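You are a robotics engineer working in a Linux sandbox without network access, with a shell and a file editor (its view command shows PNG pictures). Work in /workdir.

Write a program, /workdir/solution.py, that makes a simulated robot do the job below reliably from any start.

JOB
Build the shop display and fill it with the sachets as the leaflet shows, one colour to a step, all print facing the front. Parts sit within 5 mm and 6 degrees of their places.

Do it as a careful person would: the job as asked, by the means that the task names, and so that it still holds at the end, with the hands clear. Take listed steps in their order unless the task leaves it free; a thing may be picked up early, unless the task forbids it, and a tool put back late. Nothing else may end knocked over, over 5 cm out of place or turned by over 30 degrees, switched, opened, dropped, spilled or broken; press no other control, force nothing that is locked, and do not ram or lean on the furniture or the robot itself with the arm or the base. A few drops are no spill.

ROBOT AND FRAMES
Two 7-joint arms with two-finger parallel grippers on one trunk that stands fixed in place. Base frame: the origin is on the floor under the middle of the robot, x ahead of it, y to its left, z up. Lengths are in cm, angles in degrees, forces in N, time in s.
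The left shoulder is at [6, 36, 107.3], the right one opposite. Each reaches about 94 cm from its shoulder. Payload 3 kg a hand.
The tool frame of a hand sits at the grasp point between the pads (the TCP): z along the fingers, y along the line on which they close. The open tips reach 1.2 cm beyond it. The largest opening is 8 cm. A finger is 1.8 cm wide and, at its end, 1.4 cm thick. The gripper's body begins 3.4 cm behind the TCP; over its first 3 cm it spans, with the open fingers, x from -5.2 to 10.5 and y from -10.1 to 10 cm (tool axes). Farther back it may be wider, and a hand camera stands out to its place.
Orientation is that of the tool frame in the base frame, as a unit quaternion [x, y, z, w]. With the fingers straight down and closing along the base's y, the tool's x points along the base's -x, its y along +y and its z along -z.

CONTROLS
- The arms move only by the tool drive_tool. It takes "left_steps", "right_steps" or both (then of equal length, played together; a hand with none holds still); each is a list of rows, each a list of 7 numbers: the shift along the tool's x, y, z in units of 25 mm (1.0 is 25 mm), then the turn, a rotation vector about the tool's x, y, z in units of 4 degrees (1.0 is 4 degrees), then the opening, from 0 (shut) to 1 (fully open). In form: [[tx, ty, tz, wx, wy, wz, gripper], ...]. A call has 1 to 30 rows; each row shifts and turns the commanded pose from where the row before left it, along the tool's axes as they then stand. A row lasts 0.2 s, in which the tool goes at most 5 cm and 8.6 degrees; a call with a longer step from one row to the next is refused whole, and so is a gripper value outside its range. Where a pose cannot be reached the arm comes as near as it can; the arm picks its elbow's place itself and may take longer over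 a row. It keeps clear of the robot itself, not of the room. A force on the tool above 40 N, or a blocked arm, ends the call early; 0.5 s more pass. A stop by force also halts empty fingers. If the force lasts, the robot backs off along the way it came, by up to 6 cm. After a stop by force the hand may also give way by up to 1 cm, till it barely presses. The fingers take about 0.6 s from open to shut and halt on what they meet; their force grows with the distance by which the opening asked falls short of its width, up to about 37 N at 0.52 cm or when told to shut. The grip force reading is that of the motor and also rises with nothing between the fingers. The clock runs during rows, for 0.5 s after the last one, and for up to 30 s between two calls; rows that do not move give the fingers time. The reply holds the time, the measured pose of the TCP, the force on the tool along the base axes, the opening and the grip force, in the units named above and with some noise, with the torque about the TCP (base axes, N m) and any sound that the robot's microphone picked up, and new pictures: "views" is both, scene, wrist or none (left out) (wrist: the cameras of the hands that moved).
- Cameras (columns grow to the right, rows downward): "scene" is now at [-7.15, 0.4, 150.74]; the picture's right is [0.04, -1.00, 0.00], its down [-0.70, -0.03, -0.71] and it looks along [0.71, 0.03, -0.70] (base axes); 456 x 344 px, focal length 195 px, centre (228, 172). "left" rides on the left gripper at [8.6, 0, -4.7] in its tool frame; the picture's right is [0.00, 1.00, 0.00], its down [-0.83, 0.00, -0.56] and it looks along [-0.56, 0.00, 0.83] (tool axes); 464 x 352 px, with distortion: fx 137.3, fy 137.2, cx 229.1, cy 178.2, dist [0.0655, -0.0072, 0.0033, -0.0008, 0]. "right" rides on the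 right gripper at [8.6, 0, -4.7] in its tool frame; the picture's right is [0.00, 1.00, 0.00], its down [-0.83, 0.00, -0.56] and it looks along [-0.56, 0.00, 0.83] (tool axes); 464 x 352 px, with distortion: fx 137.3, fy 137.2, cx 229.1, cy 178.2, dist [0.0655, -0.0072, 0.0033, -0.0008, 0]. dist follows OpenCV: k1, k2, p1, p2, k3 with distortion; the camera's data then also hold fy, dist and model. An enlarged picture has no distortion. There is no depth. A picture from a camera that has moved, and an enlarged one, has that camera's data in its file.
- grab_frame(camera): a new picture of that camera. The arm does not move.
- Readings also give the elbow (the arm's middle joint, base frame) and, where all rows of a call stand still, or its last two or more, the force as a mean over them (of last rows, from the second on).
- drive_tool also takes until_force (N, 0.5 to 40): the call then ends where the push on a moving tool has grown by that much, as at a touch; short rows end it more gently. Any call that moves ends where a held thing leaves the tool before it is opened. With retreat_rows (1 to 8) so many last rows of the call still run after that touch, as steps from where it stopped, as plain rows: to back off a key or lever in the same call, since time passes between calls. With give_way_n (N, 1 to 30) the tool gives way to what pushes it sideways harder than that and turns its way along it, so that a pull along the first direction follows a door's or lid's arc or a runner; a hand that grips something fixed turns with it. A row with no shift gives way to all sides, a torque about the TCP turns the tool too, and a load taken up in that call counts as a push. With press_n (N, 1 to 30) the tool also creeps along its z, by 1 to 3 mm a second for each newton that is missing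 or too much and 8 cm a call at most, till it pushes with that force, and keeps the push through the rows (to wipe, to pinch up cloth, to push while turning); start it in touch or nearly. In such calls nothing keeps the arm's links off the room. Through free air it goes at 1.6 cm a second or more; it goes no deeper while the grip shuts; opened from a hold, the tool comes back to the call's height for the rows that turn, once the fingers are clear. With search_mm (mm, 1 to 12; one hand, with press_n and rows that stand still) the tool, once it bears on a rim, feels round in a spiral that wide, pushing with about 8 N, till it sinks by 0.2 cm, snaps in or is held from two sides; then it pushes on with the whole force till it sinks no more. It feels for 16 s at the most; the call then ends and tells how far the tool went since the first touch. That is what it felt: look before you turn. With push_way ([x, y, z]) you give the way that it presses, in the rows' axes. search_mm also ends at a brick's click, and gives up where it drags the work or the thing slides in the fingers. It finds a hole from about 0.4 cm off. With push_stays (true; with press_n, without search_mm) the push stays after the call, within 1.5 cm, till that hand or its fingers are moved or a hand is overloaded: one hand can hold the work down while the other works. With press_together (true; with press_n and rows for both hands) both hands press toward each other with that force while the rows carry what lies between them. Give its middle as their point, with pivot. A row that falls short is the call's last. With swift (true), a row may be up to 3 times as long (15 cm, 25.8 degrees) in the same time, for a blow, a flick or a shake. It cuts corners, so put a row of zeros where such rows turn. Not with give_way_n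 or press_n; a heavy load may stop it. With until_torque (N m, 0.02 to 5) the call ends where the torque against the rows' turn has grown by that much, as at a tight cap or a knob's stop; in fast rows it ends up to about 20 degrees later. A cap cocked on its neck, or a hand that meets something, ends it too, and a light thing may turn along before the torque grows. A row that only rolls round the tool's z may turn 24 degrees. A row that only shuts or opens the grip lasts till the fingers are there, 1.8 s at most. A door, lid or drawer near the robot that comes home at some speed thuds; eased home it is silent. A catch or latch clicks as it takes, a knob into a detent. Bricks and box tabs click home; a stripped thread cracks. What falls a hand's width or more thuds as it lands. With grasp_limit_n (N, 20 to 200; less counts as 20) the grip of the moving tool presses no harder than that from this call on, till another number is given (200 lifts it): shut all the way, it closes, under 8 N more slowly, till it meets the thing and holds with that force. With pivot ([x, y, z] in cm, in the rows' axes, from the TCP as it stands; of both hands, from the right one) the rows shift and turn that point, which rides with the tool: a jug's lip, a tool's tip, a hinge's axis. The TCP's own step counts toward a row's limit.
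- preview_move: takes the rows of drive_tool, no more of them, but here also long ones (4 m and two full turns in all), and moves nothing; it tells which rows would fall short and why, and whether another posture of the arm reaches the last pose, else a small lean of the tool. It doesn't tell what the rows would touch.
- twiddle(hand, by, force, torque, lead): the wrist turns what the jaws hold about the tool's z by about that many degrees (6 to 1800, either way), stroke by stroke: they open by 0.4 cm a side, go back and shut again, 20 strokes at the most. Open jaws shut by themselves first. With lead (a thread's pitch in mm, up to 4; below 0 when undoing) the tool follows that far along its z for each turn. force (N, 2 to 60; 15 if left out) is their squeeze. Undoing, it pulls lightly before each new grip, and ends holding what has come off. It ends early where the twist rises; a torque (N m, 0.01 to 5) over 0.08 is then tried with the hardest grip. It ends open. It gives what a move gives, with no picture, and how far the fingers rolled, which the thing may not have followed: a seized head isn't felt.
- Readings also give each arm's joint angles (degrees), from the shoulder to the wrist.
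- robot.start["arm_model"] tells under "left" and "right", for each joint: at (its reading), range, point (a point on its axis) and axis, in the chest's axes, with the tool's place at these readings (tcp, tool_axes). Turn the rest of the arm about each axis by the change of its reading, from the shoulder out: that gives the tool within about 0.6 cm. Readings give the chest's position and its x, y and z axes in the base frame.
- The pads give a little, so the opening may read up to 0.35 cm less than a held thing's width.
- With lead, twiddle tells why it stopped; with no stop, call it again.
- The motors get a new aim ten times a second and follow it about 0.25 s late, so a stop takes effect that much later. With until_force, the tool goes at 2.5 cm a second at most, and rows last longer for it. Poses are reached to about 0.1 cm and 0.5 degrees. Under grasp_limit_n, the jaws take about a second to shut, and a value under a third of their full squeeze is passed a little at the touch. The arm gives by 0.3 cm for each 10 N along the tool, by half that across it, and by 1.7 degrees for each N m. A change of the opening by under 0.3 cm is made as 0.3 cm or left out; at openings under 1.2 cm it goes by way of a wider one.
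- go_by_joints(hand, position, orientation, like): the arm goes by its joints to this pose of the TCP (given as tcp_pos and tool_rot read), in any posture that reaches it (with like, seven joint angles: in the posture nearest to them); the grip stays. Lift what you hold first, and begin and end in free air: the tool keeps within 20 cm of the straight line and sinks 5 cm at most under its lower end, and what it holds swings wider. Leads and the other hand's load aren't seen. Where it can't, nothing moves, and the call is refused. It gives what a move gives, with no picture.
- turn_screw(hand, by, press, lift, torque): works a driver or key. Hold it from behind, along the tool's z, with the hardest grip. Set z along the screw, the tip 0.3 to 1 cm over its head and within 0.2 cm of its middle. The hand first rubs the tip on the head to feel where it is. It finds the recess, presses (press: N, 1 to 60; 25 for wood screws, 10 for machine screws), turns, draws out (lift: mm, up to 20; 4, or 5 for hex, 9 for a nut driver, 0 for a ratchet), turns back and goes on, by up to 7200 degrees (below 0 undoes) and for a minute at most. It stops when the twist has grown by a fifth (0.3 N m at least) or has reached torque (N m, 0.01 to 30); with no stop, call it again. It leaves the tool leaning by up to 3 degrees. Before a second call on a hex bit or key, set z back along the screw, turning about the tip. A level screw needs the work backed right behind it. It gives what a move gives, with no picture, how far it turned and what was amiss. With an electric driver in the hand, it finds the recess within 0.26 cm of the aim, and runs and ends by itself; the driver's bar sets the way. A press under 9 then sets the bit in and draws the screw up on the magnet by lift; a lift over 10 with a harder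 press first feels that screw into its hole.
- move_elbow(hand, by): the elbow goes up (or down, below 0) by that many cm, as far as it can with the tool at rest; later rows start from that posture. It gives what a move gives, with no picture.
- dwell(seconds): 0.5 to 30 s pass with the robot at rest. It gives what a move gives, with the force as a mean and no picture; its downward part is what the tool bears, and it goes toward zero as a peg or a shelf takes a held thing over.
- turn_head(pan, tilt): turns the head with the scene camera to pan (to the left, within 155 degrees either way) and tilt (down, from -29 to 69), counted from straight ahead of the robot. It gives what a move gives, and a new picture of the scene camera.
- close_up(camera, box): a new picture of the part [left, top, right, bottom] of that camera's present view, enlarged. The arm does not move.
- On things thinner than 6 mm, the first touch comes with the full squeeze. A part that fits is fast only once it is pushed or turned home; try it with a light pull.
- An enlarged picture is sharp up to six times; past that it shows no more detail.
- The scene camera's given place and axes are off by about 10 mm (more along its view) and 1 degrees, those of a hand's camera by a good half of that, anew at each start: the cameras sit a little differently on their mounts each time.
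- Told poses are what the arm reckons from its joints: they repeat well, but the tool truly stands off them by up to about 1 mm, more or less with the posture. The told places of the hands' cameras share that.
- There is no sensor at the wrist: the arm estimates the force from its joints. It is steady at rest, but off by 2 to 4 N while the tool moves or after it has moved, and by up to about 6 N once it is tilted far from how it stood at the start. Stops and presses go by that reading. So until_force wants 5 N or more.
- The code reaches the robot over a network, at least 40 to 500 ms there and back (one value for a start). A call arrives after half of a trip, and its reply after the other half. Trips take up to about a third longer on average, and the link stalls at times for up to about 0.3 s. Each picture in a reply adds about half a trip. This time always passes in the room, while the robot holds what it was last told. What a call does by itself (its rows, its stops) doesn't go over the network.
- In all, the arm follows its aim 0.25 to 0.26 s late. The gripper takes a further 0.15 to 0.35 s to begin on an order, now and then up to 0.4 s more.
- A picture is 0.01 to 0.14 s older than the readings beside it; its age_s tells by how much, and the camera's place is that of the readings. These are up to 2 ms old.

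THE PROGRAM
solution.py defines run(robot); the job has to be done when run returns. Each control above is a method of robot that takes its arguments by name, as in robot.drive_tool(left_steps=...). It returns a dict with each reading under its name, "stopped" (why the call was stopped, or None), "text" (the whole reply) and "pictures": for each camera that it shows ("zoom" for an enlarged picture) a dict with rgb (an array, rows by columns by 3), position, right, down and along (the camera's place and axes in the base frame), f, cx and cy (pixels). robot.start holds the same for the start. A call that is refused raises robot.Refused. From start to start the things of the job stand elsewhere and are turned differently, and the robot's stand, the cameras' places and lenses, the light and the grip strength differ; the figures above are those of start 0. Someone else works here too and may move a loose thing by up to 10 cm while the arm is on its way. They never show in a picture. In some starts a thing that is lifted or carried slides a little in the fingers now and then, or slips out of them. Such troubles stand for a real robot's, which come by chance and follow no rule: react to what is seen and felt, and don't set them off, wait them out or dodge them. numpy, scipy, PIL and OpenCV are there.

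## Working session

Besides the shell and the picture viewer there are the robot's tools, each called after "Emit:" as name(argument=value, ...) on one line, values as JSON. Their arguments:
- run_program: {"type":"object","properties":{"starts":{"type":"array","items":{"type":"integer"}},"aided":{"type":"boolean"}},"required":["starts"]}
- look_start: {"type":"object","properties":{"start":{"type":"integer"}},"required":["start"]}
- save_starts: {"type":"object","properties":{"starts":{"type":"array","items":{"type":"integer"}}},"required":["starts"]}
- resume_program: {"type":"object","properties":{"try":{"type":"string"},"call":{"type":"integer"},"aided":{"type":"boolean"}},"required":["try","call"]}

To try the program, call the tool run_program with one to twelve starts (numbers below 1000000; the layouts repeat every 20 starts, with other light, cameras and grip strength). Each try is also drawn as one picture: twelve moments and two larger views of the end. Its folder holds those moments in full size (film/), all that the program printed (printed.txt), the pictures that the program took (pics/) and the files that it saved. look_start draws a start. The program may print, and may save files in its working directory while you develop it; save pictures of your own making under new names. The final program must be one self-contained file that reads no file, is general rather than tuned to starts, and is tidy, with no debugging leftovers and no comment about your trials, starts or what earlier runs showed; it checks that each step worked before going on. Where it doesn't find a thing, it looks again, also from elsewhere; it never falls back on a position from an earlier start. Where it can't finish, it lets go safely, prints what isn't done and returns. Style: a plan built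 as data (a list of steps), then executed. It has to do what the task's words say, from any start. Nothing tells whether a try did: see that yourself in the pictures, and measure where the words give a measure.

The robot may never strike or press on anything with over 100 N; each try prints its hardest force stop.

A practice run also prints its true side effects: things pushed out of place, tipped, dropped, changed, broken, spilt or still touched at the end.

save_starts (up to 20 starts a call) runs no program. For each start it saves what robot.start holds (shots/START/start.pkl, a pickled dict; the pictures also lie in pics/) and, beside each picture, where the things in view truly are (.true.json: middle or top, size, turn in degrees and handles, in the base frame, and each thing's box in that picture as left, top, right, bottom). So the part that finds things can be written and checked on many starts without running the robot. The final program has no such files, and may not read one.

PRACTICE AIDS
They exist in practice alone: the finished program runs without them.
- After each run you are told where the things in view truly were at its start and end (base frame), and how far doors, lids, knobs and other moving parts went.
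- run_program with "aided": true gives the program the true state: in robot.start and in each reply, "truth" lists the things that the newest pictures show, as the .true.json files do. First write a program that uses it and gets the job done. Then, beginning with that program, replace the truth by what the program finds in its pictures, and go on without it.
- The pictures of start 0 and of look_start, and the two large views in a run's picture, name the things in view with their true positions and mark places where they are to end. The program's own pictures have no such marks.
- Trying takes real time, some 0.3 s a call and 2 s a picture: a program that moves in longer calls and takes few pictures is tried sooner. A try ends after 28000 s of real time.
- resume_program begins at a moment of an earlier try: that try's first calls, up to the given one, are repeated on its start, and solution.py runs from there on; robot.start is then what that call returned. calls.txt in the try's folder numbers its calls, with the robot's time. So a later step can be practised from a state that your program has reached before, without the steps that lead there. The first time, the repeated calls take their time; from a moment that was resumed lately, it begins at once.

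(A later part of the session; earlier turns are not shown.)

View /workdir/pics/m.png

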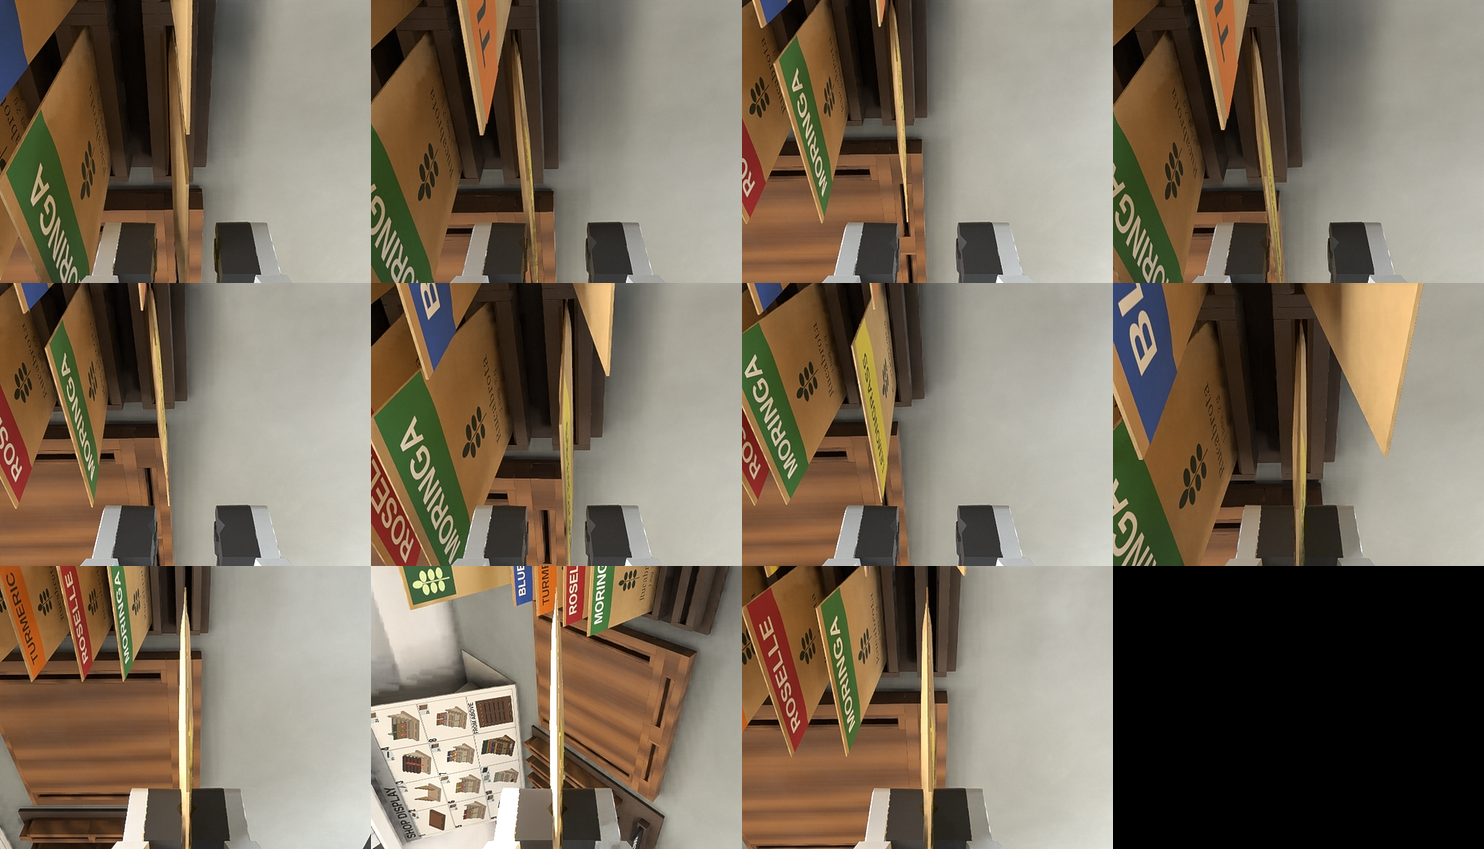

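```bash
cd /workdir
cat > src/a_model.py <<'E'
"""Builds the stepped shop display from its leaflet and fills it with the sachets.

Every thing is modelled as a few coloured boxes. The model is fitted to the edges in the
pictures before each grip, before each insertion and after each release.
Lengths are in cm, angles in degrees, poses are 4 x 4 matrices in the robot's base frame.
"""
import itertools

import cv2
import numpy as np
from scipy.ndimage import gaussian_filter1d, maximum_filter1d
from scipy.optimize import linear_sum_assignment
from scipy.spatial.transform import Rotation

# ---------------------------------------------------------------------------- poses


def shift(x=0.0, y=0.0, z=0.0):
    pose = np.eye(4)
    pose[:3, 3] = x, y, z
    return pose


def turn(x=0.0, y=0.0, z=0.0):
    """A turn given as a rotation vector in degrees."""
    pose = np.eye(4)
    pose[:3, :3] = cv2.Rodrigues(np.radians([x, y, z]))[0]
    return pose


def inverse(pose):
    back = np.eye(4)
    back[:3, :3] = pose[:3, :3].T
    back[:3, 3] = -pose[:3, :3].T @ pose[:3, 3]
    return back


def carry(pose, points):
    return np.asarray(points, float) @ pose[:3, :3].T + pose[:3, 3]


def turn_of(pose):
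    return Rotation.from_matrix(pose[:3, :3]).as_rotvec(degrees=True)


def yaw_of(pose):
    return np.degrees(np.arctan2(pose[1, 0] - pose[0, 1], pose[0, 0] + pose[1, 1]))


def gap(a, b, point=(0, 0, 0)):
    """Distance (at a point of the frame) and angle between two poses."""
    return (np.linalg.norm(carry(a, point) - carry(b, point)),
            np.linalg.norm(turn_of(inverse(a) @ b)))


def unit(vectors):
    return vectors / (np.linalg.norm(vectors, axis=-1, keepdims=True) + 1e-9)


# ---------------------------------------------------------------------------- the kit

TABLE = 72.0
FLOOR = 0.6  # a tray's top and the bottom of every slot, over the table
COLOURS = {
    "table": (135, 138, 133), "wood": (160, 105, 62), "tray": (75, 60, 50), "slot": (40, 27, 18),
    "ply": (220, 185, 120), "kraft": (225, 175, 110), "banner": (48, 105, 66),
    "green": (60, 150, 65), "red": (210, 48, 60), "yellow": (245, 215, 50),
    "blue": (48, 88, 195), "orange": (255, 135, 40), "white": (250, 250, 245),
    "black": (58, 60, 68), "robot": (0, 0, 0),
}
STEPS = [(-5.88 + 3.0 * k, 2.24 + 1.56 * k) for k in range(5)]  # notch in the display: x, height
SIDE_X, SIDE_Y = 1.5, 9.8
POCKET_Y = 4.7
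RAIL_FLOOR = 0.4
TAG_X, TAG_Y = -10.1, 5.0
HEADER_X, HEADER_Z = 9.05, 9.48
RACK = [(3.6 * row, side * POCKET_Y) for row in range(-2, 3) for side in (1, -1)]
RACK_SIDES = [(1.3, -13.6), (1.3, -18.0)]
RACK_HEADER = (15.2, -1.4)
TRAY_TAGS = [(-12.0, 5.5), (-12.0, -5.5)]


def box(x, y, z, colour):
    """A box from three ranges; a single number stands for a range of plus and minus that."""
    ranges = [(-r, r) if np.isscalar(r) else sorted(r) for r in (x, y, z)]
    return np.array(ranges, float).T, colour


def around(middle, half):
    return middle - half, middle + half


def side_boxes():
    outline = []
    for x, height in STEPS:
        x -= SIDE_X
        outline += [(x - 0.54, height + 1.8), (x + 0.54, height), (x + 1.47, height + 1.8)]
    x = HEADER_X - SIDE_X
    outline += [(x - 0.25, 12.9), (x + 0.25, HEADER_Z), (9.0, 12.9)]
    starts = [-9.0] + [end for end, _ in outline]
    return [box((start, end), 0.3, (0, top), "ply") for start, (end, top) in zip(starts, outline)]


def boxes_of(kind, colour):
    """The boxes of a thing; its frame is at the middle of its foot, with the front toward -x."""
    both = (1, -1)
    if kind == "base":
        return ([box(11.75, 11.8, (0, 2), "wood")]
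                + [box(around(SIDE_X, 9.08), around(s * SIDE_Y, 0.4), (1.99, 2.004), "slot") for s in both]
                + [box(around(TAG_X, 0.27), around(s * TAG_Y, 3.58), (1.99, 2.004), "slot") for s in both])
    if kind == "rack":
        return ([box((-9.0, 19.5), (-19.6, 10.4), (0, FLOOR), "tray")]
                + [box(around(x, 0.95), 9.4, (FLOOR, 2.6), "tray") for x, _ in RACK[::2]]
                + [box(around(x, 9.45), around(y, 0.8), (FLOOR, 2.0), "tray") for x, y in RACK_SIDES]
                + [box(around(RACK_HEADER[0], 0.8), around(RACK_HEADER[1], 11.15), (FLOOR, 2.6), "tray")])
    if kind == "tray":
        return ([box(14.5, 12.5, (0, FLOOR), "tray")]
                + [box(around(x, 0.8), around(y, 3.92), (FLOOR, 1.8), "tray") for x, y in TRAY_TAGS])
    if kind == "side":
        return side_boxes()
    if kind == "rail":
        return ([box(1.1, 9.4, (0, 2.8), "wood"), box(0.49, 10.7, (RAIL_FLOOR, 2.8), "wood")]
                + [box(0.31, around(s * POCKET_Y, 4.22), (2.79, 2.804), "slot") for s in both])
    if kind == "sachet":
        return [box(0.05, 4.1, (0, 10.5), "kraft"), box((-0.054, -0.04), 4.1, (7.88, 10.2), colour)]
    if kind == "header":
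        return [box(0.2, 10.7, (0, 18), "ply"), box((-0.204, -0.19), 10.25, (12.5, 17.5), "banner")]
    return [box(0.2, 3.5, (0, 4.4), colour)]


class Thing:
    """A rigid thing made of boxes, with sample points along the edges of these."""

    def __init__(self, kind, pose=None, colour=None, boxes=None):
        self.kind, self.pose = kind, pose
        self.dress(colour, boxes)

    def dress(self, colour, boxes=None):
        boxes = boxes or boxes_of(self.kind, colour)
        self.colour = colour
        self.boxes = np.array([limits for limits, _ in boxes])
        self.colours = np.array([COLOURS[name] for _, name in boxes], float)
        self.low, self.high = self.boxes[:, 0].min(0), self.boxes[:, 1].max(0)
        self.middle = (self.low + self.high) / 2
        self.radius = np.linalg.norm(self.high - self.low) / 2
        self.corners = np.array([c for limits in self.boxes for c in itertools.product(*limits.T)])
        if self.kind != "robot":
            self.points, self.axes = self.edge_samples()

    def edge_samples(self):
        samples = []
        for limits, axis in itertools.product(self.boxes, range(3)):
            size = limits[1] - limits[0]
            if size[axis] < 0.35:
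                continue
            count = int(np.clip(3.2 * np.sqrt(size[axis]), 2, 16))
            places = [limits[:, k] if size[k] > 0.02 else [limits[:, k].mean()] for k in range(3)]
            places[axis] = limits[0, axis] + size[axis] * (np.arange(count) + 0.75) / (count + 0.5)
            samples += [(*point, axis) for point in itertools.product(*places)]
        samples = np.unique(np.round(samples, 3), axis=0)
        return samples[:, :3], samples[:, 3].astype(int)

    @property
    def centre(self):
        return carry(self.pose, self.middle)

    def __str__(self):
        return f"{self.colour} {self.kind}" if self.colour else self.kind
E
cat > src/b_vision.py <<'E'


# ---------------------------------------------------------------------------- seeing

# Log brightness and two log colour ratios; differences of these hardly depend on the light.
FEATURES = np.array([[0.33, 0.34, 0.33], [2.0, -2.0, 0.0], [0.0, 2.0, -2.0]], np.float32).T


def features(rgb):
    return np.log(np.asarray(rgb, np.float32) + 12) @ FEATURES


class Shot:
    """An undistorted picture, its camera's pose and the robot's own boxes at that moment."""

    def __init__(self, picture, camera, mounts, robot_parts):
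        self.camera, self.mounts, self.robot_parts = camera, mounts, robot_parts
        self.rgb = np.asarray(picture["rgb"])
        self.image = cv2.GaussianBlur(features(self.rgb), (0, 0), 0.7)
        self.focal = picture["f"]
        self.middle = np.array([picture["cx"], picture["cy"]]) - 0.5
        axes = np.array([picture["right"], picture["down"], picture["along"]]).T
        self.told = shift(*picture["position"])
        self.told[:3, :3] = Rotation.from_matrix(axes).as_matrix()
        self.slack = np.eye(4)

    @property
    def pose(self):
        return self.slack @ self.told @ self.mounts[self.camera]

    def project(self, points):
        local = carry(inverse(self.pose), points)
        depth = np.maximum(local[..., 2:], 1e-3)
        return local[..., :2] / depth * self.focal + self.middle, depth[..., 0]

    def rays(self, pixels):
        local = np.c_[(pixels - self.middle) / self.focal, np.ones(len(pixels))]
        return unit(local @ self.pose[:3, :3].T)

    def shows(self, pixels, rim=4):
        return ((pixels > rim) & (pixels < np.array(self.rgb.shape[1::-1]) - 1 - rim)).all(-1)

    def read(self, pixels, image=None):
        image = self.image if image is None else image
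        pixels = np.clip(pixels, -1e4, 1e4).astype(np.float32)
        return cv2.remap(image, pixels, None, cv2.INTER_LINEAR, borderMode=cv2.BORDER_REPLICATE)


def cast(eye, rays, things):
    """For each ray: how far it goes, which thing it meets (-1: none) and the colour there."""
    reach = np.where(rays[:, 2] < -0.02, (TABLE - 0.3 - eye[2]) / np.minimum(rays[:, 2], -0.02), 1e3)
    met = np.full(len(rays), -1)
    colour = np.tile(np.array(COLOURS["table"], float), (len(rays), 1))
    for number, thing in enumerate(things):
        to_centre = thing.centre - eye
        near = np.flatnonzero(to_centre @ to_centre - (rays @ to_centre) ** 2 < thing.radius ** 2)
        if not len(near):
            continue
        local = rays[near] @ thing.pose[:3, :3] + 1e-12
        planes = (thing.boxes - carry(inverse(thing.pose), eye))[None] / local[:, None, None]
        entries = np.minimum(planes[:, :, 0], planes[:, :, 1])
        enter, leave = entries.max(2), np.maximum(planes[:, :, 0], planes[:, :, 1]).min(2)
        enter[(enter > leave) | (enter < 0)] = np.inf
        rows, first = np.arange(len(near)), enter.argmin(1)
        face = entries[rows, first].argmax(1)
        upward = -np.sign(local[rows, face]) * thing.pose[2, face]
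        shaded = thing.colours[first] * (0.68 + 0.32 * upward)[:, None]
        closer = enter[rows, first] < reach[near]
        hit = near[closer]
        reach[hit], met[hit], colour[hit] = enter[rows, first][closer], number, shaded[closer]
    return reach, met, colour


class Edges:
    """The edge samples of a thing that a shot should show, with the colour step expected at each."""

    def __init__(self, shot, thing, scene):
        self.shot, self.thing = shot, thing
        eye = shot.pose[:3, 3]
        points = carry(thing.pose, thing.points)
        pixels, depth = shot.project(points)
        along = shot.project(points + 0.01 * thing.pose[:3, thing.axes].T)[0] - pixels
        scale = shot.focal / depth
        keep = np.flatnonzero(shot.shows(pixels) & (np.linalg.norm(along, axis=1) > 0.002 * scale))
        points, pixels, along, scale = points[keep], pixels[keep], unit(along[keep]), scale[keep]
        across = along @ [[0, 1], [-1, 0]]
        others = [t for t in scene if t is not thing and t.pose is not None]
        things = [thing] + others + shot.robot_parts
        probes = np.concatenate([pixels + side * across for side in (-1.5, 1.5, -0.02, 0.02)])
        reach, met, colour = (v.reshape(4, len(keep), *v.shape[1:])
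                              for v in cast(eye, shot.rays(probes), things))
        tint = features(colour)
        step = tint[1] - tint[0]
        size = np.linalg.norm(step, axis=1)
        distance = np.linalg.norm(points - eye, axis=1)
        own = ((met[2:] == 0) & (np.abs(reach[2:] - distance) < 0.12)).any(0)
        clear = (met <= len(others)).all(0) & ((met == 0) | (reach > distance - 0.6)).all(0)
        keep_too = own & clear & (size > 0.2) & (np.linalg.norm(tint[3] - tint[2], axis=1) > 0.6 * size)
        self.points, self.pixels, self.along, self.across, self.scale, self.step, self.size = (
            v[keep_too] for v in (points, pixels, along, across, scale, step, size))
        self.axes = thing.axes[keep][keep_too]
        self.weight = np.clip(self.size / 0.9, 0.3, 1.0)

    def __len__(self):
        return len(self.points)

    def likeness(self, steps):
        """How well colour steps (samples by places by features) match the expected ones."""
        along = np.einsum("npk,nk->np", steps, unit(self.step).astype(np.float32))
        agree = along / (np.sqrt(np.einsum("npk,npk->np", steps, steps)) + 1e-6)
        return np.maximum(along, 0) * agree ** 2 / np.clip(self.size, 0.5, 1.6)[:, None]

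    def scan(self, reach):
        """Rates the picture across each sample, up to reach cm either way."""
        self.half = int(np.clip(reach * np.percentile(self.scale, 80), 5, 90))
        offsets = np.arange(-self.half - 1, self.half + 2)
        line = self.pixels[:, None] + offsets[None, :, None] * self.across[:, None]
        spread = np.clip(0.08 * self.scale, 0.7, 2.5)[:, None, None] * self.along[:, None]
        values = sum(self.shot.read(line + k * spread) for k in (-1, 0, 1)) / 3
        self.profile = self.likeness(values[:, 2:] - values[:, :-2]) * self.shot.shows(line[:, 1:-1], 1)
        before, here, after = self.profile[:, :-2], self.profile[:, 1:-1], self.profile[:, 2:]
        peak = (here >= before) & (here > after) & (here > 0.08)
        self.strength = np.where(peak, np.tanh(here / 0.35), 0)
        self.offsets = offsets[2:-2] + peak * 0.5 * (after - before) / (2 * here - before - after + 1e-6)

    def nearest(self, expected, width):
        """The offset and strength of the best peak near the expected offset of each sample."""
        rating = self.strength ** 2 * np.exp(-0.5 * ((self.offsets - expected[:, None]) / width[:, None]) ** 2)
        rows, best = np.arange(len(self)), rating.argmax(1)
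        return self.offsets[rows, best], self.strength[rows, best]

    def slope(self, frame):
        """Pixels across each edge for a shift (cm) and turn (degrees) of the thing in a frame."""
        pose = self.shot.pose
        lean = ((self.pixels - self.shot.middle) * self.across).sum(1) / self.shot.focal
        push = self.scale[:, None] * np.c_[self.across, -lean] @ pose[:3, :3].T
        twist = np.radians(np.cross(self.points - frame[:3, 3], push))
        return np.c_[push @ frame[:3, :3], twist @ frame[:3, :3]]


class Play:
    """How far some things may be off together: three shifts and three turns in a frame."""

    def __init__(self, things, spread, frame=None):
        self.things, self.spread = things, np.array(spread, float)
        self.frame = things[0].pose if frame is None else frame

    def slope(self, edges):
        return edges.slope(self.frame) if edges.thing in self.things else None

    def apply(self, move):
        for thing in self.things:
            thing.pose = self.frame @ move @ inverse(self.frame) @ thing.pose


class MountPlay:
    """How far a camera may sit off its told place on its mount."""

    def __init__(self, mounts, camera, spread):
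        self.mounts, self.camera, self.spread = mounts, camera, np.array(spread, float)

    def slope(self, edges):
        return -edges.slope(edges.shot.pose) if edges.shot.camera == self.camera else None

    def apply(self, move):
        self.mounts[self.camera] = self.mounts[self.camera] @ move


class ShotPlay:
    """How far the pose told with some pictures, all from one place, may be off."""

    def __init__(self, shots, spread):
        self.shots, self.spread = shots, np.array(spread, float)

    def slope(self, edges):
        return -edges.slope(edges.shot.pose) if edges.shot in self.shots else None

    def apply(self, move):
        for shot in self.shots:
            shot.slack = shot.pose @ move @ inverse(shot.pose) @ shot.slack


def scanned_edges(shots, things, scene, reach):
    found = [Edges(shot, thing, scene) for shot in shots for thing in things]
    found = [edges for edges in found if len(edges)]
    for edges in found:
        edges.scan(reach)
    return found


def nudge(play, amount):
    amount = amount * play.spread
    play.apply(shift(*amount[:3]) @ turn(*amount[3:]))


def seek(shots, play, scene, reach):
    """Moves things to the best of many poses within their play, so that a fit can take over."""
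    found = scanned_edges(shots, play.things, scene, reach)
    random = np.random.default_rng(0)
    slopes = [(play.slope(edges) * play.spread).astype(np.float32) for edges in found]
    best = np.zeros((1, 6))
    for count, width, blur in ((2500, 1.0, 0.09), (1200, 0.25, 0.05), (800, 0.08, 0.025)):
        tries = np.r_[best, best[random.integers(len(best), size=count)] + width * random.normal(size=(count, 6))]
        rating = -0.3 * (tries ** 2 * (play.spread > 0)).sum(1)
        for edges, slope in zip(found, slopes):
            pixels = max(1.0, blur * edges.half)
            smooth = maximum_filter1d(np.tanh(edges.profile / 0.35), 2 * int(pixels / 2) + 1, axis=1)
            smooth = np.pad(gaussian_filter1d(smooth, pixels, axis=1), ((0, 0), (1, 1)))
            index = np.clip(slope @ tries.T.astype(np.float32) + edges.half + 1.5, 0, 2 * edges.half + 2)
            rating += edges.weight @ np.take_along_axis(smooth, index.astype(int), 1)
        best = tries[np.argsort(-rating)[:25]]
    nudge(play, best[0])


def fit(shots, things, plays, scene, widths=(0.2, 0.08)):
    """Least squares on the edges of things, within the given plays, looking ever more narrowly."""
    total = np.zeros(6 * len(plays))
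    for width in widths:
        found = scanned_edges(shots, things, scene, 3 * width)
        slopes = [np.zeros((len(edges), len(total))) for edges in found]
        for (edges, slope), (k, play) in itertools.product(zip(found, slopes), enumerate(plays)):
            part = play.slope(edges)
            if part is not None:
                slope[:, 6 * k:6 * k + 6] = part * play.spread
        change = np.zeros(len(total))
        for narrow in (1.0, 1.0, 0.8, 0.6, 0.5, 0.5):
            normal, right = np.eye(len(total)), -total.copy()
            for edges, slope in zip(found, slopes):
                expected, window = slope @ change, np.maximum(narrow * width * edges.scale, 1.0)
                offset, strength = edges.nearest(expected, 1.5 * window)
                noise = 0.7 + 0.05 * edges.scale
                weight = edges.weight * strength / (1 + ((offset - expected) / window) ** 2) ** 2 / noise ** 2
                normal += slope.T @ (weight[:, None] * slope)
                right += slope.T @ (weight * offset)
            change = np.linalg.solve(normal, right)
        total += change
        for k, play in enumerate(plays):
            nudge(play, change[6 * k:6 * k + 6])


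def support(shots, thing, scene):
    """The share of a thing's expected edges that the pictures show, with each direction counting."""
    seen, expected = np.zeros(3), np.zeros(3)
    for edges in scanned_edges(shots, [thing], scene, 0.3):
        window = 0.8 + 0.07 * edges.scale
        offset, strength = edges.nearest(np.zeros(len(edges)), window)
        there = (np.abs(offset) < 1.3 * window) * np.minimum(strength / 0.45, 1)
        seen += np.bincount(edges.axes, edges.weight * there, 3)
        expected += np.bincount(edges.axes, edges.weight, 3)
    if expected.sum() < 5:
        return 0.0
    say = np.minimum(expected, 12)
    return float(say @ (seen / (expected + 1e-9)) / say.sum())


def sweep(shot, thing, scene, lies, area, pitch, count=1):
    """The best poses of a thing over an area ((x0, x1), (y0, y1)), for each way it may lie."""
    grid = np.stack(np.meshgrid(*(np.arange(a, b + pitch, pitch) for a, b in area), [0.0]), -1).reshape(-1, 3)
    middle, before = grid.mean(0), thing.pose
    camera = inverse(shot.pose)
    moves = ((grid - middle) @ camera[:3, :3].T).astype(np.float32)
    scale = shot.focal / shot.project(middle + (0, 0, TABLE))[1]
    image = cv2.GaussianBlur(shot.image, (0, 0), max(0.3 * pitch * scale, 0.5))
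    ratings = np.zeros((len(lies), len(grid)))
    for rating, lie in zip(ratings, lies):
        thing.pose = shift(*middle) @ lie
        edges = Edges(shot, thing, scene)
        if len(edges) < 8:
            continue
        side = (0.7 * pitch * edges.scale[:, None] * edges.across)[:, None].astype(np.float32)
        for first in range(0, len(grid), 4000):
            local = carry(camera, edges.points).astype(np.float32)[:, None] + moves[first:first + 4000]
            pixels = local[..., :2] * (shot.focal / np.maximum(local[..., 2:], 1)) + shot.middle.astype(np.float32)
            match = edges.likeness(shot.read(pixels + side, image) - shot.read(pixels - side, image))
            rating[first:first + 4000] = edges.weight @ np.tanh(match / 0.5) / edges.weight.sum()
    thing.pose = before
    poses = []
    for _ in range(count):
        lie, place = np.unravel_index(ratings.argmax(), ratings.shape)
        poses.append(shift(*grid[place]) @ lies[lie])
        ratings[:, np.linalg.norm(grid - grid[place], axis=1) < 2.5] = -1
    return poses
E
cat > src/dev.py <<'E'
import pickle,time,sys
for _f in ('a_model','b_vision'): exec(open(f'/workdir/src/{_f}.py').read())
np.set_printoptions(precision=2,suppress=True,linewidth=160)
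def draw(shot,things,scene,k=2):
    im=cv2.resize(shot.rgb[...,::-1].copy(),None,fx=k,fy=k,interpolation=cv2.INTER_CUBIC)
    for e in scanned_edges([shot],[t for t in things if t.pose is not None],scene,.3):
        w=.8+.07*e.scale; o,s=e.nearest(np.zeros(len(e)),w)
        for p,a,oo,ss,ww in zip(e.pixels,e.along,o,s,w):
            c=(0,255,0) if abs(oo)<1.3*ww and ss>.3 else (255,0,255)
            q=(p+.5)*k-.5
            cv2.line(im,tuple(((q-a*2.5)*16).astype(int)),tuple(((q+a*2.5)*16).astype(int)),c,1,cv2.LINE_AA,4)
    return im
def sheet(ims,cols,name='/workdir/pics/m.png'):
    h=max(i.shape[0] for i in ims);w=max(i.shape[1] for i in ims)
    M=np.zeros((h*((len(ims)+cols-1)//cols),w*cols,3),'u1')
    for n,i in enumerate(ims): M[n//cols*h:n//cols*h+i.shape[0],n%cols*w:n%cols*w+i.shape[1]]=i
    cv2.imwrite(name,M)
def ps(T): return np.r_[T[:3,3],turn_of(T)]
def faces(shots,thing,scene,extra=()):
    """least-squares offset of each box face"""
    rows={};A=[];b=[];W=[]
    for th in (thing,*extra):
      for e in scanned_edges(shots,[th],scene,.6):
        o,s=e.nearest(np.zeros(len(e)),.2*e.scale); J=e.slope(th.pose)[:,:3]; L=carry(inverse(th.pose),e.points)
        for i in range(len(e)):
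            if s[i]<.4: continue
            A.append({rows.setdefault((k,round(L[i,k],2)),len(rows)):J[i,k]/e.scale[i] for k in range(3) if k!=e.axes[i]}); b.append(o[i]/e.scale[i]); W.append(e.weight[i])
    M=np.zeros((len(A),len(rows)))
    for i,a in enumerate(A):
        for j,v in a.items(): M[i,j]=v
    b=np.array(b);x=np.zeros(len(rows))
    for c in (.3,.2,.1,.07,.05,.05):
        w=np.array(W)/(1+((b-M@x)/c)**2); x=np.linalg.solve(M.T@(w[:,None]*M)+.5*np.eye(len(x)),M.T@(w*b))
    n=(w[:,None]*M**2).sum(0)
    print(thing,' '.join(f"{'xyz'[k]}{v:g}:{x[j]:+.2f}" for (k,v),j in sorted(rows.items()) if n[j]>1.5))
def fingers(tool,w):
    return [Thing('robot',tool,boxes=[box(1.3,(s*(w/2-.3),s*(w/2+1.7)),(-1.5,1.5),'robot') for s in (1,-1)]+[box(1.4,(s*(w/2),s*(w/2+3)),(-4,-1),'robot') for s in (1,-1)]+[box(3.2,10.2,(-12,-3.3),'robot')])]
E
cat > src/t1.py <<'E'
exec(open('/workdir/src/dev.py').read())
S=pickle.load(open('/workdir/runs/006_start0/shots.pkl','rb'))[:36]; S+=[None]*4+pickle.load(open('/workdir/runs/007_start0/shots.pkl','rb'))
mounts={c:np.eye(4) for c in ('left','right','scene')}
sh=[s and Shot(s,s['hand'],mounts,fingers(np.r_[np.c_[s['R'],s['p']],[[0,0,0,1]]],8)) for s in S]
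base=Thing('base',shift(73.6,2.7,72)); rack=Thing('rack',shift(70.6,-21.6,72)@turn(z=-1)); tray=Thing('tray',shift(74.8,30.7,72))
rails=[Thing('rail',shift(78,20.7+5*k,72.6)@turn(z=90)) for k in range(5)]
cols='yellow orange green blue red yellow orange green blue red'.split()
sach=[Thing('sachet',rack.pose@shift(x,y,1.6)@turn(y=-3)@shift(z=-1),c) for (x,y),c in zip(RACK,cols)]
sides=[Thing('side',rack.pose@shift(x,y,FLOOR)) for x,y in RACK_SIDES]
hd=Thing('header',rack.pose@shift(*RACK_HEADER,FLOOR))
tags=[Thing('tag',tray.pose@shift(x,y,FLOOR),c) for (x,y),c in zip(TRAY_TAGS,('white','black'))]
scene=[base,rack,tray,hd]+rails+sach+sides+tags
FL=[1,1,0,0,0,2]
t=time.time()
L=[sh[i] for i in range(20)]
fit(L[:4],[base],[Play([base],FL),MountPlay(mounts,'left',[.6]*3+[.7]*3)],scene,(.6,.3,.15,.08)); print(time.time()-t,ps(base.pose),ps(mounts['left']),support(L[:4],base,scene))
fit(L,[base,tray]+rails+tags,[Play([base],FL),Play([tray]+tags,FL),MountPlay(mounts,'left',[.6]*3+[.7]*3)]+[Play([r],FL) for r in rails]+[Play([r],[.3,.3,0,0,3,0]) for r in tags],scene,(.3,.15,.08)); print(ps(base.pose),ps(mounts['left']))
for th in [tray]+rails+tags: print(th,ps(th.pose if th.kind!='tag' else inverse(tray.pose)@th.pose),round(support(L,th,scene),2))
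faces(L,base,scene);faces(L,tray,scene);faces(L,rails[0],scene,rails[1:]);faces(L,tags[0],scene);faces(L,tags[1],scene)
R=[s for s in sh[23:] if s]
grp=[rack,hd]+sach+sides
fit(R,[base]+grp,[Play(grp,FL),MountPlay(mounts,'right',[.6]*3+[.7]*3)]+[Play([r],[.03,.05,0,0,2,.1]) for r in sach]+[Play([hd],[.3,.3,0,0,2,.1])]+[Play([r],[.3,.3,0,2,0,.1]) for r in sides],scene,(.6,.3,.15,.08)); print(ps(rack.pose),ps(mounts['right']))
for th in [hd]+sides+sach[::3]: print(th,ps(inverse(rack.pose)@th.pose),th.centre,round(support(R,th,scene),2))
faces(R+L,rack,scene);faces(R,hd,scene);faces(R,sach[0],scene,sach[1:]);faces(R,sides[0],scene,sides[1:])
sheet([draw(sh[i],scene,scene) for i in (7,26,32,49)],2)
E
cd src; time python3 t1.py
```

```text
0.0471036434173584 [73.57  2.79 72.    0.    0.   -0.07] [-0.06  0.34  0.6  -0.41 -0.    0.14] 0.9548412407084553
[73.53  2.75 72.    0.    0.   -0.24] [-0.19  0.31  0.58 -0.4   0.12  0.25]
tray [74.85 30.78 72.    0.    0.   -0.39] 0.73
rail [77.77 20.75 72.6   0.    0.   89.76] 0.84
rail [77.83 25.73 72.6   0.    0.   89.74] 0.8
rail [77.85 30.75 72.6   0.    0.   89.71] 0.72
rail [77.9  35.76 72.6   0.    0.   89.79] 0.75
rail [77.96 40.71 72.6   0.    0.   89.25] 0.7
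white tag [-12.21   5.53   0.6   -0.     0.5    0.  ] 0.63
black tag [-12.17  -5.54   0.6    0.    -0.13   0.  ] 0.81
base x-11.75:-0.01 x-10.37:+0.08 x-9.83:-0.03 x-7.58:+0.06 x11.75:+0.02 y-11.8:-0.02 y-9.4:-0.07 y-1.42:-0.07 y1.42:+0.06 y8.58:-0.04 y9.4:+0.07 y10.2:-0.02 y11.8:+0.03 z0:+0.28 z2:-0.05
tray x-14.5:-0.00 x-12.8:+0.27 x-11.2:-0.07 x14.5:-0.05 y-12.5:-0.02 y-9.42:-0.08 y-1.58:+0.02 y1.58:-0.08 y9.42:+0.05 y12.5:-0.02 z0:+0.04 z0.6:-0.01 z1.8:-0.03
rail x-1.1:-0.00 x-0.49:-0.01 x-0.31:+0.01 x0.31:-0.03 x0.49:-0.02 x1.1:+0.04 y-10.7:+0.10 y-9.4:+0.05 y-0.48:-0.02 y0.48:+0.01 y8.92:-0.03 y9.4:-0.04 y10.7:-0.00 z0:+0.11 z0.4:-0.27 z2.8:+0.03
white tag x-0.2:-0.03 x0.2:-0.04 y-3.5:-0.04 y3.5:-0.06 z4.4:-0.20
black tag x-0.2:-0.01 x0.2:-0.03 y-3.5:+0.04 y3.5:+0.01 z4.4:-0.16
[ 70.65 -21.41  72.     0.     0.    -1.11] [ 0.04  0.23 -0.12  0.04 -0.19 -0.07]
header [15.35 -1.28  0.6   0.   -0.26  0.1 ] [ 85.93 -22.99  81.6 ] 0.93
side [  1.36 -13.58   0.6   -0.33  -0.     0.01] [ 71.75 -34.98  79.05] 0.82
side [  1.39 -17.93   0.6   -0.23  -0.    -0.05] [ 71.69 -39.34  79.05] 0.78
yellow sachet [-7.14  4.64  0.6  -0.   -2.51  0.01] [ 63.37 -16.62  77.85] 0.88
blue sachet [-3.55 -4.7   0.6  -0.   -2.78 -0.03] [ 66.75 -26.04  77.84] 0.84
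orange sachet [ 3.65  4.73  0.6   0.   -3.28 -0.03] [ 74.08 -16.75  77.84] 0.81
red sachet [ 7.24 -4.67  0.6   0.   -3.28 -0.  ] [ 77.5  -26.21  77.84] 0.84
rack x-9:-0.03 x-8.15:-0.01 x-6.25:+0.24 x-4.55:-0.05 x-2.65:+0.22 x-0.95:-0.01 x0.95:+0.16 x2.65:-0.10 x4.55:+0.21 x6.25:-0.13 x8.15:+0.16 x10.75:+0.13 x14.4:-0.05 x19.5:+0.29 y-19.6:-0.11 y-18.8:-0.08 y-17.2:+0.13 y-14.4:-0.03 y-12.8:+0.12 y-9.4:+0.05 y9.4:-0.08 y9.75:-0.20 y10.4:-0.28 z0:+0.15 z0.6:+0.06 z2:+0.06 z2.6:+0.09
header x-0.2:-0.08 x0.2:+0.05 y-10.7:+0.00 y-10.25:+0.11 y10.25:-0.01 y10.7:+0.01 z12.5:+0.02 z17.5:+0.03 z18:-0.07
yellow sachet x-0.05:-0.01 x0.05:+0.04 y-4.1:-0.00 y4.1:-0.00 z10.2:+0.10 z10.5:+0.08
side x-9:+0.03 x-7.92:+0.05 x-6.84:+0.06 x-5.91:+0.03 x-4.92:+0.04 x-3.84:+0.03 x-2.91:+0.02 x-1.92:+0.03 x-0.84:+0.02 x0.09:+0.00 x1.08:+0.00 x2.16:+0.01 x3.09:+0.01 x4.08:-0.02 x5.16:-0.01 x6.09:+0.03 x7.3:-0.05 x7.8:-0.11 x9:-0.04 y-0.3:-0.03 y0.3:+0.00 z2.24:-0.17 z3.8:-0.15 z4.04:-0.14 z5.36:-0.12 z5.6:-0.13 z6.92:-0.07 z7.16:-0.10 z8.48:-0.02 z8.72:-0.07 z10.28:-0.05 z12.9:+0.03
real	0m10.569s
user	0m11.244s
sys	0m0.312s
```

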